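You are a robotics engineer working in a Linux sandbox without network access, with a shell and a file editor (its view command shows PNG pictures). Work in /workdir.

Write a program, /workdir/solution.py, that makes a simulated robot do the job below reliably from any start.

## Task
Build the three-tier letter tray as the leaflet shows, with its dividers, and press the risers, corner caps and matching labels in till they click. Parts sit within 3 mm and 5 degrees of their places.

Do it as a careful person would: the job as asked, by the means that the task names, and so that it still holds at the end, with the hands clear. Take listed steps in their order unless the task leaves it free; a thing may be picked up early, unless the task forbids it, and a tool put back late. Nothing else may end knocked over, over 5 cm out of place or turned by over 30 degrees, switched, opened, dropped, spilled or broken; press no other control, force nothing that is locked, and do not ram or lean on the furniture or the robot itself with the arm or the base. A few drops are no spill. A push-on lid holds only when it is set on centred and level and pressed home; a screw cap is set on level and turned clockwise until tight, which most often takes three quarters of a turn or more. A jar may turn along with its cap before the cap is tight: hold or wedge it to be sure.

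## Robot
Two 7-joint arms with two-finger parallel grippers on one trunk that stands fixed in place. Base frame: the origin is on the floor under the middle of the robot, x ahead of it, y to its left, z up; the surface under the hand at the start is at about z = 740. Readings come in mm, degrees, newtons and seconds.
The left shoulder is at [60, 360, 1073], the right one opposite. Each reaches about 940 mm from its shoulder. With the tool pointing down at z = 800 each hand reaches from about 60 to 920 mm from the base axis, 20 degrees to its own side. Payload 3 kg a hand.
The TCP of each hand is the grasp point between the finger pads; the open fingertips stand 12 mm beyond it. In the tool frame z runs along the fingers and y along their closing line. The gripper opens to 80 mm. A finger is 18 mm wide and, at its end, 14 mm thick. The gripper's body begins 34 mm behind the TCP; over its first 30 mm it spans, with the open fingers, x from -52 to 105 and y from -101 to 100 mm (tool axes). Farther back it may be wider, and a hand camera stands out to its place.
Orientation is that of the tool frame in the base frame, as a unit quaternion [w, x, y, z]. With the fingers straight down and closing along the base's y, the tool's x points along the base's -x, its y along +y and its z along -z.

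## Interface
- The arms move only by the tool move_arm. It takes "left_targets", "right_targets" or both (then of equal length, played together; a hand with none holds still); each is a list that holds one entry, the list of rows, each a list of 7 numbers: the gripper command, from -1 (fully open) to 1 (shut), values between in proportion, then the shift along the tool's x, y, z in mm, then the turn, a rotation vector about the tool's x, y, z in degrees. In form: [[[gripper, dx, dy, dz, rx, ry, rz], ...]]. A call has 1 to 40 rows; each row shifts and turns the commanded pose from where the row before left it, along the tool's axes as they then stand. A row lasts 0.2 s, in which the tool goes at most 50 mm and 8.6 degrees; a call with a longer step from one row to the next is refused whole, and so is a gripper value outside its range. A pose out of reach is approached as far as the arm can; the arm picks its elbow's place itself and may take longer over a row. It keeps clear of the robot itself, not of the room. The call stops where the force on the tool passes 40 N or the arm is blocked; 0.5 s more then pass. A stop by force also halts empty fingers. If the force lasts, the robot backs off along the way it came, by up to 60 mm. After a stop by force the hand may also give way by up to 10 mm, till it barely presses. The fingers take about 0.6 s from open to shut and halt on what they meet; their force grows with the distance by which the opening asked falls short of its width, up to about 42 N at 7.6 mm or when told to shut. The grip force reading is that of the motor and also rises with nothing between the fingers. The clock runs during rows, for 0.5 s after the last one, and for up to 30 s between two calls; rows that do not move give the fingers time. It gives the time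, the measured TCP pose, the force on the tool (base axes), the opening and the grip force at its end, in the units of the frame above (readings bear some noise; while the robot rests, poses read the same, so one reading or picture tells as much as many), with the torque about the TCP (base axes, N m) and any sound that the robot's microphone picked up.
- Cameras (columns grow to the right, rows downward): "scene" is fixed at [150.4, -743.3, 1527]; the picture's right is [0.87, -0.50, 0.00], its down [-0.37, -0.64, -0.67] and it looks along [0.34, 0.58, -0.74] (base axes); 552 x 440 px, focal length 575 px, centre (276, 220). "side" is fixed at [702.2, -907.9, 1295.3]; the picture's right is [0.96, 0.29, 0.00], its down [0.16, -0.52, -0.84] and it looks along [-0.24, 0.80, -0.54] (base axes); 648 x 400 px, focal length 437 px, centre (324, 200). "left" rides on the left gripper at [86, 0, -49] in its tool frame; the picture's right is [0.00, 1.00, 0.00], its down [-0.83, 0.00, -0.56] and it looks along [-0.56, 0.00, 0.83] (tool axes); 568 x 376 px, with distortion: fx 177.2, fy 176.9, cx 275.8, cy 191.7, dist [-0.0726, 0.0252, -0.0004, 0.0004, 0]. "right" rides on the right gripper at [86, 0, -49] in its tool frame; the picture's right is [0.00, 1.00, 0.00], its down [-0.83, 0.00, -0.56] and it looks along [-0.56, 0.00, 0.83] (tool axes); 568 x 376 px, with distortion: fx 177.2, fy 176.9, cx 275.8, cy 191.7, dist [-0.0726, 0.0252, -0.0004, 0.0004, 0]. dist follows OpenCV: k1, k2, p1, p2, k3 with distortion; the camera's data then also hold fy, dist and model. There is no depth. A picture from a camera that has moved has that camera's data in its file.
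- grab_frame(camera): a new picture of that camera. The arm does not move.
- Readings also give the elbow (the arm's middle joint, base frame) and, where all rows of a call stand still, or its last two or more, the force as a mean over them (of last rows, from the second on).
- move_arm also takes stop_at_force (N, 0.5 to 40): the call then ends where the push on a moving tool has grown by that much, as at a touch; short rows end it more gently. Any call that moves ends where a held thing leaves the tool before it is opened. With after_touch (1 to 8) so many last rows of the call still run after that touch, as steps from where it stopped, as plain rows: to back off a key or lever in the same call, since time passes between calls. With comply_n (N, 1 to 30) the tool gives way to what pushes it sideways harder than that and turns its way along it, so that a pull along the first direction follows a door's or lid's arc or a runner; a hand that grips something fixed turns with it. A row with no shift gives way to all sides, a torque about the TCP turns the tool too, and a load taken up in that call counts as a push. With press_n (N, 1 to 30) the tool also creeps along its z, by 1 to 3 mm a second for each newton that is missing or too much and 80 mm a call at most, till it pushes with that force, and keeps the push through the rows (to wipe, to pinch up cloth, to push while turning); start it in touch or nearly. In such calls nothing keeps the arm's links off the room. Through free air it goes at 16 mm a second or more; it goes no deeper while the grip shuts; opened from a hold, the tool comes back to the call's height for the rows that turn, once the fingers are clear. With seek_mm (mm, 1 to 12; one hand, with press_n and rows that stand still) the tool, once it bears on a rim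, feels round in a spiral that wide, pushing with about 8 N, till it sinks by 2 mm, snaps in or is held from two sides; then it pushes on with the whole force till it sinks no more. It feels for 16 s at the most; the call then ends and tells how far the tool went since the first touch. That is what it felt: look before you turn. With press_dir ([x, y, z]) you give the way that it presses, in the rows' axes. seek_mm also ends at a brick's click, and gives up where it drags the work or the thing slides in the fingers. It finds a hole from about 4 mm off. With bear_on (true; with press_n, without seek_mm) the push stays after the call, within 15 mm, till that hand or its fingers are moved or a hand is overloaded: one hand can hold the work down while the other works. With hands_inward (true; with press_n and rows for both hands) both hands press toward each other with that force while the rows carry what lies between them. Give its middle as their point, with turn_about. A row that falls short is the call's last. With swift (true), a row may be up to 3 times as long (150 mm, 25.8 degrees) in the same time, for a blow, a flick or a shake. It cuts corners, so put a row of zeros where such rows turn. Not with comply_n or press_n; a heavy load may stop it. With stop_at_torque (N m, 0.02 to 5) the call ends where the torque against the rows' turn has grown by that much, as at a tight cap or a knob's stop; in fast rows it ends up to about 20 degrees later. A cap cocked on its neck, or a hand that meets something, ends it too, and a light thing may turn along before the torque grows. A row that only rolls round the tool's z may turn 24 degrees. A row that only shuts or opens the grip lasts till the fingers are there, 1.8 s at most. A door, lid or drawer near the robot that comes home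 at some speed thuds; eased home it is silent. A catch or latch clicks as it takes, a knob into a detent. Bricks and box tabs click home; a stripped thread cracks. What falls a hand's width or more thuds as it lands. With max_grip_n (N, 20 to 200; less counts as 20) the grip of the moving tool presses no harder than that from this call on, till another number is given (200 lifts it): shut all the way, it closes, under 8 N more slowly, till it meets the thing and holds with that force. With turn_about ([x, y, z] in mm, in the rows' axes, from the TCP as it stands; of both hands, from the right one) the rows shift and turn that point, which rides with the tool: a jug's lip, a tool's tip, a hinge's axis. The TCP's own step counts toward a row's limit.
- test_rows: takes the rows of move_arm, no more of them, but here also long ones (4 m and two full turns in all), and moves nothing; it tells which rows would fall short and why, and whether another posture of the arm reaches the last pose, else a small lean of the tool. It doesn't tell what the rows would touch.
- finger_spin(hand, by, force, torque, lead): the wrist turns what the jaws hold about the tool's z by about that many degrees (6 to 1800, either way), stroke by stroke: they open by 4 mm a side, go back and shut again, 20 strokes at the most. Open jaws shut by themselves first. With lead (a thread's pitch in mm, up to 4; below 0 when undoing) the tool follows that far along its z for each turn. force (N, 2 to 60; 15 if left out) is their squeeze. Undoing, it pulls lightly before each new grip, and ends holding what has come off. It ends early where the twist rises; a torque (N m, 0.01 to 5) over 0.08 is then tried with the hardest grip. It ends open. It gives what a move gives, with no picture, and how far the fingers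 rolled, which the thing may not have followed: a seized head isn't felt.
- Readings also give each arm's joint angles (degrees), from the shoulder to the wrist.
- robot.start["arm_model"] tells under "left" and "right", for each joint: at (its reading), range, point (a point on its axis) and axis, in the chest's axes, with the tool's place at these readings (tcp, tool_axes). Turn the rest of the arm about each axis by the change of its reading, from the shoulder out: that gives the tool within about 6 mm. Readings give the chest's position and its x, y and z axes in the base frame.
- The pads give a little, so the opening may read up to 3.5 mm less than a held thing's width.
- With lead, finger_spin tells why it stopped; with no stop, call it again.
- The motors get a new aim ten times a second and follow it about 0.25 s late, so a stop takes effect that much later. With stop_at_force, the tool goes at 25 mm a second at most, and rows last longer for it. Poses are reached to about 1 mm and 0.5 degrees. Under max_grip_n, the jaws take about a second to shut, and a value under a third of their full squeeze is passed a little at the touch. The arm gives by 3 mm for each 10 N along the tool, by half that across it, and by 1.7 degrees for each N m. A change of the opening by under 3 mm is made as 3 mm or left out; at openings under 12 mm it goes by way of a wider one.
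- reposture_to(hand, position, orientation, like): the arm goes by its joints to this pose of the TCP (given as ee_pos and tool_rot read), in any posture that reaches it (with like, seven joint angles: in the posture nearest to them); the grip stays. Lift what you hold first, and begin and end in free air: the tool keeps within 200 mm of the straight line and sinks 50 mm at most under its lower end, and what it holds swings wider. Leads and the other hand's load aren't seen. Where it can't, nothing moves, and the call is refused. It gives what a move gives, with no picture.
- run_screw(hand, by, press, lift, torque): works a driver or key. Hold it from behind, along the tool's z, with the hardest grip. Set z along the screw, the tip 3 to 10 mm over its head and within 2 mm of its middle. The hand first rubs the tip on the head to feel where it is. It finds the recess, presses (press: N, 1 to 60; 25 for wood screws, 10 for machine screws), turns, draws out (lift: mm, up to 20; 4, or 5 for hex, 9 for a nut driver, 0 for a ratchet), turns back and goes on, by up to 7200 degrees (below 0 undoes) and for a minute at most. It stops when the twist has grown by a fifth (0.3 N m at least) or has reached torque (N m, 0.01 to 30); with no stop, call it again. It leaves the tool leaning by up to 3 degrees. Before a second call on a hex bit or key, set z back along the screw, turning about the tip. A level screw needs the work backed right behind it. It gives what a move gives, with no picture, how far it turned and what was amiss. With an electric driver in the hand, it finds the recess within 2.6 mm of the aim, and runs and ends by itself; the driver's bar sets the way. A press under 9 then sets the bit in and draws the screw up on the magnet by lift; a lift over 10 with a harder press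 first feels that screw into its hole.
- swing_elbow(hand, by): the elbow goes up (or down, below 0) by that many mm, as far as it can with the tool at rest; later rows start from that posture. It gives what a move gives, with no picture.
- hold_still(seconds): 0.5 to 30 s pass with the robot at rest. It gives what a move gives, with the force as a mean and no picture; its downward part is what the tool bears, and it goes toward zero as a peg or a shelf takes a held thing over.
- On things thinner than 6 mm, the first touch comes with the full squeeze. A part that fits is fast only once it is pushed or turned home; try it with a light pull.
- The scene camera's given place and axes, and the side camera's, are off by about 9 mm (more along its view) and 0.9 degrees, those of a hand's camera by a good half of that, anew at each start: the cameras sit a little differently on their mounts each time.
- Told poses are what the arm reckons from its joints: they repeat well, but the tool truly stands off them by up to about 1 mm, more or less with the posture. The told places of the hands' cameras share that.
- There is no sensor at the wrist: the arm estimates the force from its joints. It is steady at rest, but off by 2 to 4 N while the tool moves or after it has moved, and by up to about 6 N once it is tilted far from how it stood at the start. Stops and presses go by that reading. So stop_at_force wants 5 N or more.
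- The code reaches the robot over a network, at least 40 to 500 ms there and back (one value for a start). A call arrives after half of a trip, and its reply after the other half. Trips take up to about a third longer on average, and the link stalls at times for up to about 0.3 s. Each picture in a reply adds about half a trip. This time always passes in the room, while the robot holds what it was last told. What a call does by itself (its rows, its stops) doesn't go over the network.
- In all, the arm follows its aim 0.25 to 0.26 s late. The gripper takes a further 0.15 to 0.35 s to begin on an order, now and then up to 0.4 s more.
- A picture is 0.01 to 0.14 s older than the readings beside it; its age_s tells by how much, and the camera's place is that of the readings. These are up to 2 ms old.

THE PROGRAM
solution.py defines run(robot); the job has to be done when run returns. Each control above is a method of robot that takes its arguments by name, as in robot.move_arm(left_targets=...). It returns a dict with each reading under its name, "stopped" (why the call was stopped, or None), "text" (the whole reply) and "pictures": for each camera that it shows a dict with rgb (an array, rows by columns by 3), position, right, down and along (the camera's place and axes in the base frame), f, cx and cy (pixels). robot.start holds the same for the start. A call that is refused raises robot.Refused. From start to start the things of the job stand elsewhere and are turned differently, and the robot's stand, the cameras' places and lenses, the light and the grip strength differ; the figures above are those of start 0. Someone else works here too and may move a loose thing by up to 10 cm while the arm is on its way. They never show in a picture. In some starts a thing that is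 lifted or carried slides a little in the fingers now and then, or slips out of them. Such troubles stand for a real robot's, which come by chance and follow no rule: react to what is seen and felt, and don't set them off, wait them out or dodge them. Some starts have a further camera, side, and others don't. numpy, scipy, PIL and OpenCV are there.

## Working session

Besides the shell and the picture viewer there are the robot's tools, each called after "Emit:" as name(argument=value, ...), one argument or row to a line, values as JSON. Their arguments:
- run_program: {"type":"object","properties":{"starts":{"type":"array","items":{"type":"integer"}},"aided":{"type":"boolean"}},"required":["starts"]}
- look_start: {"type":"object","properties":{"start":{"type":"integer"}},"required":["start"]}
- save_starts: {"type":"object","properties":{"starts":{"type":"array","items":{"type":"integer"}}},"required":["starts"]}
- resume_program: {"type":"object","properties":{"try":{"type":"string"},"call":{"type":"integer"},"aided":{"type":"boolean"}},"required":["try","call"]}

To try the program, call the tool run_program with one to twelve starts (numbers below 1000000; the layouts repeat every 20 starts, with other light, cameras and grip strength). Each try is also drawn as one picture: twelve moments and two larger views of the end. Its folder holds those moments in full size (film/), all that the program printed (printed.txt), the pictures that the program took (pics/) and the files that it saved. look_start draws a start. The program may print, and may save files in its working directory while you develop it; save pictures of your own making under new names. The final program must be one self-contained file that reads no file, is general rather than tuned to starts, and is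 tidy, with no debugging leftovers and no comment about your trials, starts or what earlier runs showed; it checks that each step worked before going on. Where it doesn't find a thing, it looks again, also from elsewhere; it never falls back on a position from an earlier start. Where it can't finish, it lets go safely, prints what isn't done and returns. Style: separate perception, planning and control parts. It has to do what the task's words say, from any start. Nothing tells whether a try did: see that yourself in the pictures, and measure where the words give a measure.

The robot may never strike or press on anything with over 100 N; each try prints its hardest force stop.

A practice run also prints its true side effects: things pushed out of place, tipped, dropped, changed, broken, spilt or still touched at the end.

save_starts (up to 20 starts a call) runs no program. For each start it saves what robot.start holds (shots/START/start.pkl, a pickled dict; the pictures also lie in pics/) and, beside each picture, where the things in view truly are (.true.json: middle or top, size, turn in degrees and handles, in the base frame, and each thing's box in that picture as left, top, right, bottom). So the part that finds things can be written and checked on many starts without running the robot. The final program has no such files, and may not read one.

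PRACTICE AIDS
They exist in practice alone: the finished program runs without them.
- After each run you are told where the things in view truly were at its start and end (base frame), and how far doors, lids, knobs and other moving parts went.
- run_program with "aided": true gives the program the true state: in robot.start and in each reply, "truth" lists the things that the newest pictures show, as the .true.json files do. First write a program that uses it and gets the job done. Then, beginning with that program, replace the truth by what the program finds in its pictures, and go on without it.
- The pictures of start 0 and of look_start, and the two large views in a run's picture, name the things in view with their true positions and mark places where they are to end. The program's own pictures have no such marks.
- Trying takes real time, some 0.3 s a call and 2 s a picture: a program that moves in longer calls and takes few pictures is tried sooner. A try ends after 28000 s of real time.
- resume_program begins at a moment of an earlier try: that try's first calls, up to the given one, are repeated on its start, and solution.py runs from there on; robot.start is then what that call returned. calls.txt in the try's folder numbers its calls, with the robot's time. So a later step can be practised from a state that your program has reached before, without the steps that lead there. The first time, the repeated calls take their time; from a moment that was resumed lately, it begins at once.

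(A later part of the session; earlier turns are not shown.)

```bash
cd /workdir && cat build.sh && ls -la . src dev runs && cat src/00_head.py src/10_geometry.py
```

```text
#!/bin/bash
cd /workdir; cat src/*.py "$@" > solution.py; cat src/*.py > lib.py
.:
total 164
drwxr-xr-x  9 agent agent  4096 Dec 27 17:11 .
drwxr-xr-x 22 root  root   4096 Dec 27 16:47 ..
-rw-r--r--  1 agent agent  2792 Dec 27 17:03 P0.pkl
-rwxr-xr-x  1 agent agent    80 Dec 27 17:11 build.sh
-rw-r--r--  1 agent agent   795 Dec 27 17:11 dbg.py
drwxr-xr-x  2 agent agent  4096 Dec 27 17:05 dev
-rw-r--r--  1 agent agent  9285 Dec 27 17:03 fit0.py
-rw-r--r--  1 agent agent  2418 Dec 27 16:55 geo.py
-rw-r--r--  1 agent agent 24892 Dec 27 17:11 lib.py
-rw-r--r--  1 agent agent   744 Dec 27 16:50 mont.py
drwxr-xr-x  2 agent agent  4096 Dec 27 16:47 pics
drwxr-xr-x  6 agent agent  4096 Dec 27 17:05 runs
drwxr-xr-x 22 agent agent  4096 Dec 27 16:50 shots
-rw-r--r--  1 agent agent   372 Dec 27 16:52 show.py
-rw-r--r--  1 agent agent 24892 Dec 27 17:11 solution.py
drwxr-xr-x  2 agent agent  4096 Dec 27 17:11 src
drwxr-xr-x  3 agent agent  4096 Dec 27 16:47 start0
-rw-r--r--  1 agent agent   735 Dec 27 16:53 t1.py
-rw-r--r--  1 agent agent   905 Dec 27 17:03 t2.py
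-rw-r--r--  1 agent agent   666 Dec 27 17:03 t3.py
-rw-r--r--  1 agent agent   480 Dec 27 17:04 t4.py
-rw-r--r--  1 agent agent  1843 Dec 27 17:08 t5.py
-rw-r--r--  1 agent agent   745 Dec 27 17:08 t6.py
-rw-r--r--  1 agent agent   813 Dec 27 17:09 t7.py
-rw-r--r--  1 agent agent   589 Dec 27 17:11 t8.py
drwxr-xr-x  2 agent agent  4096 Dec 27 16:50 v

dev:
total 24
drwxr-xr-x 2 agent agent 4096 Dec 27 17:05 .
drwxr-xr-x 9 agent agent 4096 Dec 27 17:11 ..
-rw-r--r-- 1 agent agent 1106 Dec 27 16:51 e1.py
-rw-r--r-- 1 agent agent 1412 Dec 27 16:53 e2.py
-rw-r--r-- 1 agent agent 1687 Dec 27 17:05 e3.py
-rw-r--r-- 1 agent agent 3057 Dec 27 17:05 lib0.py

runs:
total 24
drwxr-xr-x 6 agent agent 4096 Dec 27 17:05 .
drwxr-xr-x 9 agent agent 4096 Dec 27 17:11 ..
drwxr-xr-x 3 agent agent 4096 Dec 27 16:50 002_start19
drwxr-xr-x 4 agent agent 4096 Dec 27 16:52 003_start0
drwxr-xr-x 4 agent agent 4096 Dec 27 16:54 004_start0
drwxr-xr-x 4 agent agent 4096 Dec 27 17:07 005_start0

src:
total 40
drwxr-xr-x 2 agent agent  4096 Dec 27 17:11 .
drwxr-xr-x 9 agent agent  4096 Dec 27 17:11 ..
-rw-r--r-- 1 agent agent   586 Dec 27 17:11 00_head.py
-rw-r--r-- 1 agent agent 14579 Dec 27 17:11 10_geometry.py
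-rw-r--r-- 1 agent agent  9727 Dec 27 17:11 20_vision.py
"""Build the three-tier letter tray in the order of its leaflet.

Lengths are in mm, angles in degrees, forces in newtons. A pose is a 4x4 matrix.

  geometry    poses, and the shapes of the parts and of the hand
  perception  finds the parts in the hand cameras' pictures and fits their edges
  planning    chooses grasps and routes that keep the hand clear of everything
  control     moves the arms and feels for contact
  job         the leaflet's steps, each checked before the next
"""
import itertools

import cv2
import numpy as np
from scipy.spatial.transform import Rotation


# ======================================================================== geometry

UP = np.array([0.0, 0.0, 1.0])
TABLE_Z = 740.0


def pose(xyz=(0, 0, 0), yaw=0.0):
    return twist([*xyz, 0, 0, yaw])


def twist(vector):
    """The pose with this shift (first three) and rotation vector (last three)."""
    matrix = np.eye(4)
    matrix[:3, :3] = Rotation.from_rotvec(np.asarray(vector[3:6], float), degrees=True).as_matrix()
    matrix[:3, 3] = vector[:3]
    return matrix


def untwist(matrix):
    return np.r_[matrix[:3, 3], Rotation.from_matrix(matrix[:3, :3]).as_rotvec(degrees=True)]


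def inv(matrix):
    result = np.eye(4)
    result[:3, :3] = matrix[:3, :3].T
    result[:3, 3] = -matrix[:3, :3].T @ matrix[:3, 3]
    return result


def apply(matrix, points):
    return np.asarray(points, float) @ matrix[:3, :3].T + matrix[:3, 3]


def shifted(matrix, offset):
    return pose(offset) @ matrix


def raised(matrix, height):
    return shifted(matrix, height * UP)


def nudged(matrix, vector):
    """Shift a pose and turn it about its own origin, both in the outer axes."""
    result = matrix.copy()
    result[:3, :3] = twist(vector)[:3, :3] @ matrix[:3, :3]
    result[:3, 3] += vector[:3]
    return result


def difference(a, b):
    """The vector that nudges pose b onto pose a."""
    turn = Rotation.from_matrix(a[:3, :3] @ b[:3, :3].T).as_rotvec(degrees=True)
    return np.r_[a[:3, 3] - b[:3, 3], turn]


def wrap(angle):
    return (angle + 180.0) % 360.0 - 180.0


def yaw_of(matrix):
    return np.degrees(np.arctan2(matrix[1, 0], matrix[0, 0]))


def tilt_of(matrix):
    return np.degrees(np.arccos(np.clip(matrix[2, 2], -1, 1)))


def tool_pose(xyz, yaw=0.0, pitch=0.0):
    """A tool that points down. At yaw 0 its camera is on the robot's side; pitch raises the camera."""
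    return pose(xyz, yaw) @ twist([0, 0, 0, 0, 180 + pitch, 0])


def tool_yaw(tool):
    return np.degrees(np.arctan2(-tool[0, 1], tool[1, 1]))


def norm(vectors):
    return np.linalg.norm(vectors, axis=-1)


class Edges:
    """Sample points on edges, with their tangents.

    dark points to the side known to be darker (or is zero), twin leads to a close parallel
    edge (or is zero), and weight says how far the edge is to be trusted.
    """

    FIELDS = ("point", "tangent", "dark", "twin", "weight")

    def __init__(self, point, tangent, dark=(0, 0, 0), twin=(0, 0, 0), weight=1.0):
        self.point = np.asarray(point, float).reshape(-1, 3)
        self.tangent, self.dark, self.twin = (
            np.broadcast_to(np.asarray(v, float), self.point.shape) for v in (tangent, dark, twin))
        self.weight = np.broadcast_to(np.asarray(weight, float), len(self.point))

    @staticmethod
    def join(parts):
        return Edges(*(np.concatenate([getattr(p, name) for p in parts]) for name in Edges.FIELDS))

    @staticmethod
    def line(a, b, step=1.5, **kind):
        a, b = np.array(a, float), np.array(b, float)
        count = max(2, int(norm(b - a) / step))
        return Edges(a + (b - a) * ((np.arange(count) + 0.5) / count)[:, None], (b - a) / count, **kind)

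    @staticmethod
    def ring(centre, radius, span=(0, 360), hole=False, step=1.0, **kind):
        arc = np.radians(span[1] - span[0])
        count = max(6, int(arc * radius / step))
        angle = np.radians(span[0]) + arc * (np.arange(count) + 0.5) / count
        out = np.c_[np.cos(angle), np.sin(angle), np.zeros(count)]
        return Edges(np.array(centre) + radius * out, np.cross(UP, out) * arc * radius / count,
                     dark=-out * hole, **kind)

    def moved(self, matrix):
        turn = matrix[:3, :3].T
        return Edges(apply(matrix, self.point), self.tangent @ turn, self.dark @ turn,
                     self.twin @ turn, self.weight)

    def only(self, keep):
        return Edges(*(getattr(self, name)[keep] for name in Edges.FIELDS))


class Shape:
    """A rigid thing made of boxes and upright cones, with the edges that show in a picture."""

    def __init__(self, boxes=(), cones=(), edges=(), outlined=()):
        self.boxes = np.sort(np.array(boxes, float).reshape(-1, 3, 2), axis=2)   # per axis: from, to
        self.cones = np.array(cones, float).reshape(-1, 6)                        # x, y, z0, z1, r0, r1
        self.edges = Edges.join(edges) if edges else None
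        self.outlined = outlined                                                  # cones whose sides show
        self.skin = self._skin()

    def _skin(self, step=5.0):
        """Points spread over the surface, for the clearance checks."""
        points = []
        for box in self.boxes:
            axes = [np.linspace(lo, hi, 2 + int((hi - lo) / step)) for lo, hi in box]
            grid = np.stack(np.meshgrid(*axes, indexing="ij"), -1).reshape(-1, 3)
            on_face = (grid[:, :, None] == box).any(2)
            on_grid = (np.round(grid / step) % 3 == 0).any(1)
            points.append(grid[(on_face.sum(1) >= 2) | (on_face.any(1) & on_grid)])
        for x, y, z0, z1, r0, r1 in self.cones:
            for share in np.linspace(0, 1, 2 + int((z1 - z0) / step)):
                radius = r0 + share * (r1 - r0)
                points.append(Edges.ring((x, y, z0 + share * (z1 - z0)), radius, step=step).point)
        return np.vstack(points)

    def edges_from(self, eye):
        """The fixed edges, and the sides of the round parts as seen from this point."""
        parts = [self.edges]
        for index in self.outlined:
            x, y, z0, z1, r0, r1 = self.cones[index]
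            toward = eye[:2] - (x, y)
            radius_at_eye = r0 + (r1 - r0) * (eye[2] - z0) / (z1 - z0)
            if abs(radius_at_eye) < 0.95 * norm(toward):
                spread = np.arccos(radius_at_eye / norm(toward))
                for angle in np.arctan2(toward[1], toward[0]) + np.array([-spread, spread]):
                    c, s = np.cos(angle), np.sin(angle)
                    parts.append(Edges.line((x + r0 * c, y + r0 * s, z0), (x + r1 * c, y + r1 * s, z1),
                                            step=1.0, weight=0.5))
        return Edges.join(parts)

    def hides(self, eye, points, margin):
        """Which points this shape, grown by margin, hides from the eye."""
        way = points - eye
        hidden = np.zeros(len(points), bool)
        with np.errstate(all="ignore"):
            for box in self.boxes:
                t0, t1 = (box[:, 0] - margin - eye) / way, (box[:, 1] + margin - eye) / way
                enter, leave = np.minimum(t0, t1).max(1), np.maximum(t0, t1).min(1)
                hidden |= (enter < leave) & (enter < 1) & (leave > 0)
            for x, y, z0, z1, r0, r1 in self.cones:
                offset, radius = eye[:2] - (x, y), min(r0, r1) + margin
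                a, b = (way[:, :2] ** 2).sum(1), way[:, :2] @ offset
                root = np.sqrt(b * b - a * (offset @ offset - radius ** 2))
                t0, t1 = (z0 - margin - eye[2]) / way[:, 2], (z1 + margin - eye[2]) / way[:, 2]
                enter = np.maximum((-b - root) / a, np.minimum(t0, t1))
                leave = np.minimum((-b + root) / a, np.maximum(t0, t1))
                hidden |= (enter < leave) & (enter < 1) & (leave > 0)
        return hidden

    def distance(self, points):
        """How far the nearest of the points is from this shape; below zero if it is inside."""
        nearest = np.inf
        if len(points):
            for box in self.boxes:
                gap = np.maximum(box[:, 0] - points, points - box[:, 1])
                nearest = min(nearest, (norm(np.maximum(gap, 0)) + np.minimum(gap.max(1), 0)).min())
            for x, y, z0, z1, r0, r1 in self.cones:
                gap = np.c_[norm(points[:, :2] - (x, y)) - max(r0, r1),
                            np.maximum(z0 - points[:, 2], points[:, 2] - z1)]
                nearest = min(nearest, (norm(np.maximum(gap, 0)) + np.minimum(gap.max(1), 0)).min())
        return nearest


def outline(xs, ys, z, inside_dark=False, trim=1.0, step=1.5, **kind):
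    """The four edges of a level rectangle."""
    edges = []
    for sign, x, y in zip((1, -1), xs, ys):
        edges.append(Edges.line((x, ys[0] + trim, z), (x, ys[1] - trim, z), min(step, 1.0),
                                dark=(sign * inside_dark, 0, 0), **kind))
        edges.append(Edges.line((xs[0] + trim, y, z), (xs[1] - trim, y, z), step,
                                dark=(0, sign * inside_dark, 0), **kind))
    return edges


def strip(a, b, across, **kind):
    """Both edges of a narrow face whose middle runs from a to b."""
    half = np.array(across, float) / 2
    return [Edges.line(a + s * half, b + s * half, twin=-2 * s * half, **kind) for s in (-1, 1)]


# A tray's origin is under the middle of its floor, and its label pocket is at -y.
TRAY_HEIGHT, TRAY_FLOOR, TEAL_FEET = 30.0, 2.5, 2.0
WALL_X, WALL_Y, WALL = 79.6, 109.3, 2.7
CORNERS = [(-88.0, -98.0), (88.0, -98.0), (-88.0, 98.0), (88.0, 98.0)]
POCKET_Y, POCKET_TOP, POCKET_FLOOR = -115.6, 13.8, 2.0
SLOT_YS, RIB_TOP = (-30.0, 39.8), 27.0
PIN = 8.0
RISER_BODY, RISER_TOP = 41.5, 53.0
CAP_HEAD = 11.0
LABEL_SIZE, DIVIDER_SIZE = (48.0, 5.0, 28.0), (155.0, 3.0, 38.0)
RACK_SIZE, RACK_ROW, RACK_DEPTH = (330.0, 90.0, 14.0), 27.0, 8.0
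RACK_HOLES, RACK_LABELS, RACK_DIVIDER = (-125.0, -75.0, -25.0, 25.0, 75.0, 125.0), (-128.0, -49.0), 78.0
LEAFLET_SIZE, LEAFLET_LEAN = (425.0, 300.0), 30.0


def tray_shape(ribbed=False):
    top, half = TRAY_HEIGHT, WALL / 2
    width, length = WALL_X + half, WALL_Y + half
    boxes = [[(-width, width), (-length, length), (0, TRAY_FLOOR)],
             [(-width, width), (WALL_Y - half, length), (0, top)],
             [(-width, width), (-length - 1, half - WALL_Y), (0, POCKET_TOP)],
             [(-29, 29), (-122, -length), (0, POCKET_TOP)]]
    edges = outline((-24.4, 24.4), (POCKET_Y - 2.8, POCKET_Y + 2.8), POCKET_TOP, inside_dark=True)
    edges += strip((-76, WALL_Y, top), (76, WALL_Y, top), (0, WALL, 0), step=4, weight=0.4)
    for s in (-1, 1):
        boxes.append([(s * (WALL_X - half), s * width), (-length, length), (0, top)])
        edges += strip((s * WALL_X, -88, top), (s * WALL_X, 88, top), (WALL, 0, 0), step=4, weight=0.4)
        for y, side in itertools.product(SLOT_YS * ribbed, (-1, 1)):
            boxes.append([(s * 72.3, s * WALL_X), (y + side * 2.1, y + side * 4.65), (0, RIB_TOP)])
    for x, y in CORNERS:
        outward = 0 if x > 0 else 180
        edges.append(Edges.ring((x, y, top), 4.05, hole=True, step=0.8))
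        edges.append(Edges.ring((x, y, top), 9.0, (outward - 120, outward + 120)))
    return Shape(boxes, [(x, y, 0, top, 9, 9) for x, y in CORNERS], edges)


def riser_shape():
    cones = [(0, 0, 0, RISER_BODY, 7, 7), (0, 0, RISER_BODY, RISER_TOP - 6, 3.8, 3.8),
             (0, 0, RISER_TOP - 6, RISER_TOP, 3.8, 1.5), (0, 0, -3, 0, 3.8, 3.8), (0, 0, -PIN, -3, 1.5, 3.8)]
    edges = [Edges.ring((0, 0, RISER_BODY), 7, step=0.7), Edges.ring((0, 0, 0), 7, step=0.7, weight=0.5),
             Edges.ring((0, 0, RISER_TOP), 1.5, step=0.5), Edges.ring((0, 0, -PIN), 1.5, step=0.5)]
    return Shape(cones=cones, edges=edges, outlined=range(5))


def cap_shape():
    cones = [(0, 0, 0, CAP_HEAD, 9, 9), (0, 0, -3, 0, 3.8, 3.8), (0, 0, -PIN, -3, 1.5, 3.8)]
    edges = [Edges.ring((0, 0, CAP_HEAD), 9, step=0.7), Edges.ring((0, 0, 0), 9, step=0.7, weight=0.5),
             Edges.ring((0, 0, -PIN), 1.5, step=0.5)]
    return Shape(cones=cones, edges=edges, outlined=range(3))


def plate_shape(size):
    """A label or divider standing on its lower edge, with its length along x."""
    x, y, top = size[0] / 2, size[1] / 2, size[2]
    edges = []
    for z in (0, top):
        edges += strip((1 - x, 0, z), (x - 1, 0, z), (0, 2 * y, 0))
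        edges += [Edges.line((s * x, 0.5 - y, z), (s * x, y - 0.5, z), step=0.5) for s in (-1, 1)]
    for s in (-1, 1):
        edges += strip((s * x, 0, 1), (s * x, 0, top - 1), (0, 2 * y, 0), step=1.0)
    return Shape([[(-x, x), (-y, y), (0, top)]], edges=edges)


def rack_shape():
    """The dark block that the small parts stand in; its origin is in the middle of its top."""
    x, y = RACK_SIZE[0] / 2, RACK_SIZE[1] / 2
    return Shape([[(-x, x), (-y, y), (-RACK_SIZE[2], 0)]], edges=outline((-x, x), (-y, y), 0, step=3))


PAD_X, PAD_TOP, PAD_TIP, PAD_THICKNESS = 9.64, -4.5, 9.7, 9.2
FINGER_TIP = 12.0
HAND_BODY = [[(-24, 24), (-101, 101), (-112, -34)], [(-52, -24), (-17, 17), (-81, -42)],
             [(72, 111), (-14, 14), (-81, -45)], [(24, 75), (-6, 6), (-98, -64)],
             [(0, 68), (0, 90), (-160, -110)]]


def hand_shape(opening):
    """The gripper with its camera and wrist, in the tool's frame. Its edges are those of the pads."""
    boxes, edges = list(HAND_BODY), []
    for s in (-1, 1):
        for x, (y0, y1), zs in ((9.6, (0, 14.5), (-6, FINGER_TIP)), (10, (8, 20), (-13, -6)),
                                (11, (12, 26), (-22, -13)), (12, (10, 26.5), (-34, -22))):
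            boxes.append([(-x, x), (s * (opening / 2 + y0), s * (opening / 2 + y1)), zs])
        inner, outer = s * (opening / 2 + 1.5), s * (opening / 2 + PAD_THICKNESS)
        edges += [Edges.line((PAD_X, inner, PAD_TIP), (PAD_X, outer - s, PAD_TIP), 0.7, dark=(0, 0, -1)),
                  Edges.line((-PAD_X, inner, PAD_TOP), (-PAD_X, outer - s, PAD_TOP), 0.7, dark=(1, 0, 0)),
                  Edges.line((PAD_X, outer, PAD_TOP + 1), (PAD_X, outer, PAD_TIP - 1), 1.0, dark=(0, -s, 0)),
                  Edges.line((PAD_X - 2, outer, PAD_TOP), (1 - PAD_X, outer, PAD_TOP), 1.5, dark=(0, -s, 0))]
    return Shape(boxes, [(0, 0, -300, -108, 46, 46)], edges)


TRAY, RIBBED_TRAY = tray_shape(), tray_shape(ribbed=True)
RISER, CAP, RACK = riser_shape(), cap_shape(), rack_shape()
LABEL, DIVIDER = plate_shape(LABEL_SIZE), plate_shape(DIVIDER_SIZE)


class Thing:
    """Something on the table. Its pose is kept relative to whatever it stands in."""

    def __init__(self, name, shape, local, parent=None):
        self.name, self.shape, self.local, self.parent = name, shape, local, parent

    @property
    def pose(self):
        return self.local if self.parent is None else self.parent.pose @ self.local

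    @pose.setter
    def pose(self, value):
        self.local = value if self.parent is None else inv(self.parent.pose) @ value

    def attach(self, parent, local=None):
        world = self.pose
        self.parent = parent
        if local is None:
            self.pose = world
        else:
            self.local = local

    @property
    def root(self):
        return self if self.parent is None else self.parent.root
```

```bash
cd /workdir && cat src/20_vision.py && cat t8.py && cat dbg.py mont.py dev/lib0.py
```

```text
# ====================================================================== perception

NOMINAL_MOUNT = np.array([[0, -0.8268, -0.5625, 86.0], [1, 0, 0, 0], [0, -0.5625, 0.8268, -48.3], [0, 0, 0, 1]])
COARSE, FINE = (8, 6, 4, 3, 2, 1.5, 1.5), (3, 2, 1.5, 1.5)


class View:
    """One picture of a hand's camera. mount is where that camera really sits on the tool."""

    def __init__(self, picture, opening, mount=NOMINAL_MOUNT, offset=(0, 0, 0)):
        told = np.eye(4)
        told[:3, :3] = Rotation.from_matrix(np.c_[picture["right"], picture["down"], picture["along"]]).as_matrix()
        told[:3, 3] = np.array(picture["position"]) - offset
        self.tool = told @ inv(NOMINAL_MOUNT)
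        self.mount, self.hand = mount, hand_shape(opening)
        self.image = np.asarray(picture["rgb"], np.float32)
        self.focal = np.array([picture["f"], picture.get("fy", picture["f"])])
        self.centre = np.array([picture["cx"], picture["cy"]]) - 0.5
        self.lens = np.array(picture.get("dist", np.zeros(5)), float)

    @property
    def camera(self):
        return self.tool @ self.mount

    def project(self, points):
        local = apply(inv(self.camera), points)
        depth = np.maximum(local[..., 2], 0.3 * norm(local[..., :2]) + 1e-6)
        x, y = local[..., 0] / depth, local[..., 1] / depth
        k1, k2, p1, p2, k3 = self.lens
        r2 = x * x + y * y
        scale = 1 + r2 * (k1 + r2 * (k2 + r2 * k3))
        return np.stack([x * scale + 2 * p1 * x * y + p2 * (r2 + 2 * x * x),
                         y * scale + p1 * (r2 + 2 * y * y) + 2 * p2 * x * y], -1) * self.focal + self.centre

    def sample(self, pixels):
        pixels = pixels.astype(np.float32)
        return cv2.remap(self.image, pixels[..., 0], pixels[..., 1], cv2.INTER_CUBIC, None, cv2.BORDER_REPLICATE)

    def colours(self, points):
        return self.sample(self.project(points)[None])[0]

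    def sees(self, points, blockers=(), hand_margin=0.7):
        """Which points lie in the picture, behind neither the hand nor the (shape, pose, margin) given."""
        pixels, eye = self.project(points), self.camera[:3, 3]
        seen = ((pixels > 3) & (pixels < np.array(self.image.shape[1::-1]) - 4)).all(1)
        for shape, where, margin in [(self.hand, self.tool, hand_margin)] + list(blockers):
            if margin is not None and seen.any():
                back = inv(where)
                seen[seen] = ~shape.hides(apply(back, eye), apply(back, points[seen]), margin)
        return seen


class Match:
    """Model edges compared with a picture: how far across each lies the picture's nearest edge."""

    def __init__(self, view, edges, reach):
        self.point = edges.point
        self.pixel = view.project(edges.point)
        slope = np.stack([view.project(edges.point + 0.05 * axis) - self.pixel for axis in np.eye(3)], -1) / 0.05
        along = np.einsum("nij,nj->ni", slope, edges.tangent)
        length = norm(along) + 1e-9
        self.normal = np.c_[along[:, 1], -along[:, 0]] / length[:, None]
        self.slope = np.einsum("ni,nij->nj", self.normal, slope)
        twin_gap = np.abs((self.slope * edges.twin).sum(1))
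        blurred = np.where(norm(edges.twin) > 0, np.clip((twin_gap - 1.5) / 2.5, 0.2, 1) ** 2, 1)
        self.share = edges.weight * np.minimum(length, 1.5)
        self.offset, self.contrast = self._search(view, np.sign((self.slope * edges.dark).sum(1)), reach)
        self.weight = self.share * self.contrast ** 2 / (self.contrast ** 2 + 15 ** 2) * (blurred if reach < 3.5 else 1)

    def _search(self, view, dark_side, reach):
        if not len(self.point):
            return np.zeros(0), np.zeros(0)
        steps = np.arange(-reach - 1.0, reach + 1.01, 0.5)
        line = self.pixel[:, None] + steps[:, None] * self.normal[:, None]
        sideways = self.normal[:, None, ::-1] * (-1, 1)
        profile = sum(view.sample(line + k * sideways) for k in (-0.8, 0, 0.8)) / 3
        change = profile[:, 2:] - profile[:, :-2]
        strength, steps = norm(change), steps[1:-1]
        middle = strength[:, 1:-1]
        peak = (middle >= strength[:, 2:]) & (middle > strength[:, :-2])
        peak &= change[:, 1:-1].sum(2) * dark_side[:, None] <= 0
        merit = peak * np.sqrt(middle) * np.exp(-(steps[1:-1] / reach) ** 2)
        best, rows = merit.argmax(1) + 1, np.arange(len(merit))
        before, at, after = (strength[rows, best + k] for k in (-1, 0, 1))
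        offset = steps[best] + 0.25 * (before - after) / np.minimum(before - 2 * at + after, -1e-6)
        found = merit.max(1) > 0
        return offset * found, at * found

    def jacobian(self, frame):
        """Pixels per mm and per degree of the model's motion, along and about the axes of frame."""
        slope = self.slope @ frame[:3, :3]
        return np.c_[slope, np.radians(np.cross(apply(inv(frame), self.point), slope))]

    @property
    def agreeing(self):
        return (self.share * (np.abs(self.offset) < 0.7) * np.clip(self.contrast / 8 - 0.5, 0, 1)).sum()


def solve_robustly(jacobian, offset, weight, reach, drift, spread):
    """The step that best explains the offsets, given how far each unknown has drifted and may spread."""
    step, prior = np.zeros(len(spread)), 1 / np.asarray(spread, float) ** 2
    for _ in range(6):
        trust = weight / (1 + ((offset - jacobian @ step) / (0.3 * reach)) ** 2) / 0.5 ** 2
        information = jacobian.T @ (jacobian * trust[:, None]) + np.diag(prior)
        step = np.linalg.solve(information, jacobian.T @ (trust * offset) - prior * drift)
    return step, np.linalg.inv(information)


def match_group(view, group, others, reach):
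    """Match the edges of the (shape, pose) pairs in group; these and the others may hide them."""
    eye = view.camera[:3, 3]
    edges = Edges.join([shape.edges_from(apply(inv(where), eye)).moved(where) for shape, where in group])
    blockers = [(s, p, -0.3) for s, p in group] + [(s, p, 0.7) for s, p in others]
    return Match(view, edges.only(view.sees(edges.point, blockers)), reach)


def match_pads(view, reach):
    edges = view.hand.edges.moved(view.tool)
    return Match(view, edges, reach)


class Fit:
    """The pose at which a rigid group of shapes best agrees with some views.

    members are (shape, pose in the group); spread is how far the guess may be off, along and
    about its own axes. score is the share of the visible edges that the pictures confirm.
    """

    def __init__(self, members, guess, views, spread, reaches=FINE, others=()):
        self.pose = guess
        for reach in reaches:
            group = [(shape, self.pose @ local) for shape, local in members]
            matches = [match_group(view, group, others, reach) for view in views]
            step, covariance = solve_robustly(
                np.vstack([m.jacobian(self.pose) for m in matches]),
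                np.concatenate([m.offset for m in matches]), np.concatenate([m.weight for m in matches]),
                reach, untwist(inv(guess) @ self.pose), spread)
            self.pose = self.pose @ twist(step)
        self.matches = matches
        self.support = sum(m.agreeing for m in matches)
        self.score = self.support / max(sum(m.share.sum() for m in matches), 1.0)
        self.error = np.sqrt(np.diag(covariance))


def calibrate(views, sightings):
    """Where a camera sits on its tool, from its own finger pads and from trays seen from several sides.

    sightings are (tray, its views). The trays' poses are refined along with the camera's.
    """
    guesses = [tray.pose for tray, _ in sightings]
    told = [view.tool for view in views]
    correction = np.eye(4)
    count = 6 * (1 + len(sightings) + len(views))
    spread = np.r_[[5, 5, 5, 1, 1, 1], [20, 20, 3, 0.1, 0.1, 5] * len(sightings), ([0.3] * 3 + [0.06] * 3) * len(views)]
    for reach, with_trays in [(r, False) for r in (14, 10, 7, 5, 3)] + [(r, True) for r in COARSE + (1.5,)]:
        blocks = []
        for view in views:
            match = match_pads(view, min(reach, 3) if with_trays else reach)
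            blocks.append((match, {0: -match.jacobian(view.tool)}))
        for index, (tray, tray_views) in enumerate(sightings * with_trays):
            for view in tray_views:
                match = match_group(view, [(tray.shape, tray.pose)], (), reach)
                moved = -match.jacobian(view.tool)
                blocks.append((match, {0: moved, 1 + index: match.jacobian(tray.pose),
                                       1 + len(sightings) + views.index(view): moved}))
        rows = []
        for match, columns in blocks:
            rows.append(np.zeros((len(match.offset), count)))
            for index, block in columns.items():
                rows[-1][:, 6 * index:6 * index + 6] = block
        drift = np.concatenate([untwist(correction)]
                               + [untwist(inv(g) @ tray.pose) for g, (tray, _) in zip(guesses, sightings)]
                               + [untwist(inv(t) @ view.tool) for t, view in zip(told, views)])
        step, _ = solve_robustly(np.vstack(rows), np.concatenate([m.offset for m, _ in blocks]),
                                 np.concatenate([m.weight for m, _ in blocks]), reach, drift, spread)
        steps = [twist(s) for s in step.reshape(-1, 6)]
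        correction = steps[0] @ correction
        for (tray, _), move in zip(sightings, steps[1:]):
            tray.pose = tray.pose @ move
        for view, move in zip(views, steps[1 + len(sightings):]):
            view.tool, view.mount = view.tool @ move, correction @ NOMINAL_MOUNT
    pads = [match_pads(view, 1.5) for view in views]
    return correction @ NOMINAL_MOUNT, sum(m.agreeing for m in pads) / sum(m.share.sum() for m in pads)

from dbg import *
import time
def V(f): d=load(f); return View(d['pic'],d['open'])
vs=[V(f'runs/003_start0/{n}.pkl') for n in 'a1 a2 a3 a4 a6 a8'.split()]
teal=Thing('t',TRAY,pose([547,-31,742],-90))
t=time.time();m,s=calibrate(vs,[(teal,vs)]);print(time.time()-t,untwist(inv(NOMINAL_MOUNT)@m),s,untwist(teal.pose))
for n in 'a1 a2 a3 a4 a5 a6 a7 a8'.split():
    v=V(f'runs/003_start0/{n}.pkl');v.mount=m;t=time.time()
    f=Fit([(TRAY,np.eye(4))],teal.pose,[v],[5,5,.7,.15,.15,3]);print(n,untwist(inv(teal.pose)@f.pose),f.score.round(2),f.support.round(),f.error,round(time.time()-t,2))
from lib import *
import pickle
from mont import mont
np.set_printoptions(precision=2,suppress=True,linewidth=170)
def load(f): return pickle.load(open(f,'rb'))
def draw(view,matches,sc=3,crop=None):
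    im=cv2.resize(np.ascontiguousarray(view.image.astype(np.uint8)[:,:,::-1]),None,fx=sc,fy=sc,interpolation=cv2.INTER_CUBIC)
    for m in matches:
        for p,o,c in zip(m.pixel,m.offset,m.contrast):
            cv2.circle(im,tuple(np.round(((p+.5)*sc-.5)*16).astype(int)),14,(0,255,0) if abs(o)<.7 and c>6 else (255,0,255),-1,cv2.LINE_AA,4)
    if crop=='auto':
        p=np.vstack([m.pixel for m in matches]);lo=np.maximum(p.min(0)-10,0);hi=p.max(0)+10;crop=(*lo.astype(int),*hi.astype(int))
    if crop: im=im[int(crop[1]*sc):int(crop[3]*sc),int(crop[0]*sc):int(crop[2]*sc)]
    return im
import sys,cv2,numpy as np
def mont(files,cols,out,scale=1,labels=None):
    ims=[]
    for i,f in enumerate(files):
        im=cv2.imread(f) if isinstance(f,str) else f
        if im is None: im=np.zeros((100,100,3),np.uint8)
        if scale!=1: im=cv2.resize(im,None,fx=scale,fy=scale,interpolation=cv2.INTER_CUBIC if scale>1 else cv2.INTER_AREA)
        im=im.copy()
        if labels: cv2.putText(im,str(labels[i]),(5,18),0,0.55,(0,255,255),2)
        ims.append(im)
    h=max(i.shape[0] for i in ims); w=max(i.shape[1] for i in ims)
    rows=(len(ims)+cols-1)//cols
    M=np.zeros((rows*h,cols*w,3),np.uint8)
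    for k,im in enumerate(ims):
        r,c=divmod(k,cols); M[r*h:r*h+im.shape[0],c*w:c*w+im.shape[1]]=im
    cv2.imwrite(out,M)
import numpy as np, time, pickle, cv2
from scipy.spatial.transform import Rotation as Rot
def quat2R(q): return Rot.from_quat([q[1],q[2],q[3],q[0]]).as_matrix()
def R2quat(R):
    q=Rot.from_matrix(R).as_quat(); return [float(q[3]),float(q[0]),float(q[1]),float(q[2])]
DOWN=np.diag([-1.,1,-1])
def Rz(a): return Rot.from_euler('z',a,degrees=True).as_matrix()
def Ry(a): return Rot.from_euler('y',a,degrees=True).as_matrix()
def Rx(a): return Rot.from_euler('x',a,degrees=True).as_matrix()
def down(yaw=0,pitch=0,roll=0): return Rz(yaw)@DOWN@Ry(pitch)@Rx(roll)
class Arm:
    def __init__(s,robot,side):
        s.r=robot; s.side=side; s.g=-1; s.last=robot.start; s.read(robot.start); s.cp=s.p.copy(); s.cR=s.R.copy()
    def read(s,rep):
        s.last=rep; s.p=np.array(rep[s.side+'_ee_pos'],float); s.R=quat2R(rep[s.side+'_tool_rot'])
        s.f=np.array(rep[s.side+'_force']); s.open=rep[s.side+'_opening']
    def rows(s,p0,R0,p,R,step=45,astep=8,g=None):
        g=s.g if g is None else g
        rv=Rot.from_matrix(R0.T@R).as_rotvec(degrees=True)
        n=int(max(1,np.ceil(np.linalg.norm(p-p0)/step),np.ceil(np.linalg.norm(rv)/astep)))
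        out=[];Rc=R0
        for i in range(n):
            d=Rc.T@((p-p0)/n)
            out.append([float(g),*map(float,d),*map(float,rv/n)])
            Rc=Rc@Rot.from_rotvec(rv/n,degrees=True).as_matrix()
        return out
    def send(s,rows,**kw):
        t=time.time()
        rep=s.r.move_arm(**{s.side+'_targets':[rows]},**kw); s.read(rep)
        for r in rows:
            s.cp=s.cp+s.cR@np.array(r[1:4]); s.cR=s.cR@Rot.from_rotvec(r[4:7],degrees=True).as_matrix()
        if rep['stopped'] or 'press_n' in kw: s.cp=s.p.copy()
        extra=[l for l in rep['text'].split('\n') if not l.startswith(('left_','right_','time_s','chest','left joints','right joints','truth'))]
        print(s.side,len(rows),'rows t=%.1f'%rep['time_s'],s.p,np.round(Rot.from_matrix(s.R@DOWN).as_rotvec(degrees=True),2),'F',s.f,'T',rep[s.side+'_ft_torque'],'open',s.open,rep[s.side+'_gripper_force'],extra)
        return rep
    def go(s,p,R=None,step=45,hold=0,**kw):
        R=s.cR if R is None else R
        rows=s.rows(s.cp,s.cR,np.array(p,float),R,step)+[[s.g,0,0,0,0,0,0]]*hold
        for i in range(0,len(rows),40): rep=s.send(rows[i:i+40],**kw)
        return rep
    def grip(s,mm,**kw):
        s.g=float(np.clip(1-mm/40,-1,1)); return s.send([[s.g,0,0,0,0,0,0]],**kw)
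    def snap(s,name,cam=None):
        t=time.time()
        rep=s.r.grab_frame(camera=cam or s.side)
        pic=rep['pictures'][cam or s.side]
        pickle.dump(dict(pic=pic,p=s.p,R=s.R,open=s.open,truth=rep.get('truth')),open(name+'.pkl','wb'))
        return rep
    def up(s,d,**kw): return s.go(s.cp+[0,0,d],**kw)
    def sync(s): s.send([[s.g,0,0,0,0,0,0]]*2); s.cp=s.p.copy(); s.cR=s.R.copy()
    def fine(s,p,R=None,h=6):
        p=np.array(p,float); aim=p.copy()
        for i in range(3):
            s.go(aim+[0,0,h],R); s.go(aim,step=1.5,hold=2); e=p-s.p
            if np.linalg.norm(e[:2])<0.3: break
            aim+=e*0.8
```

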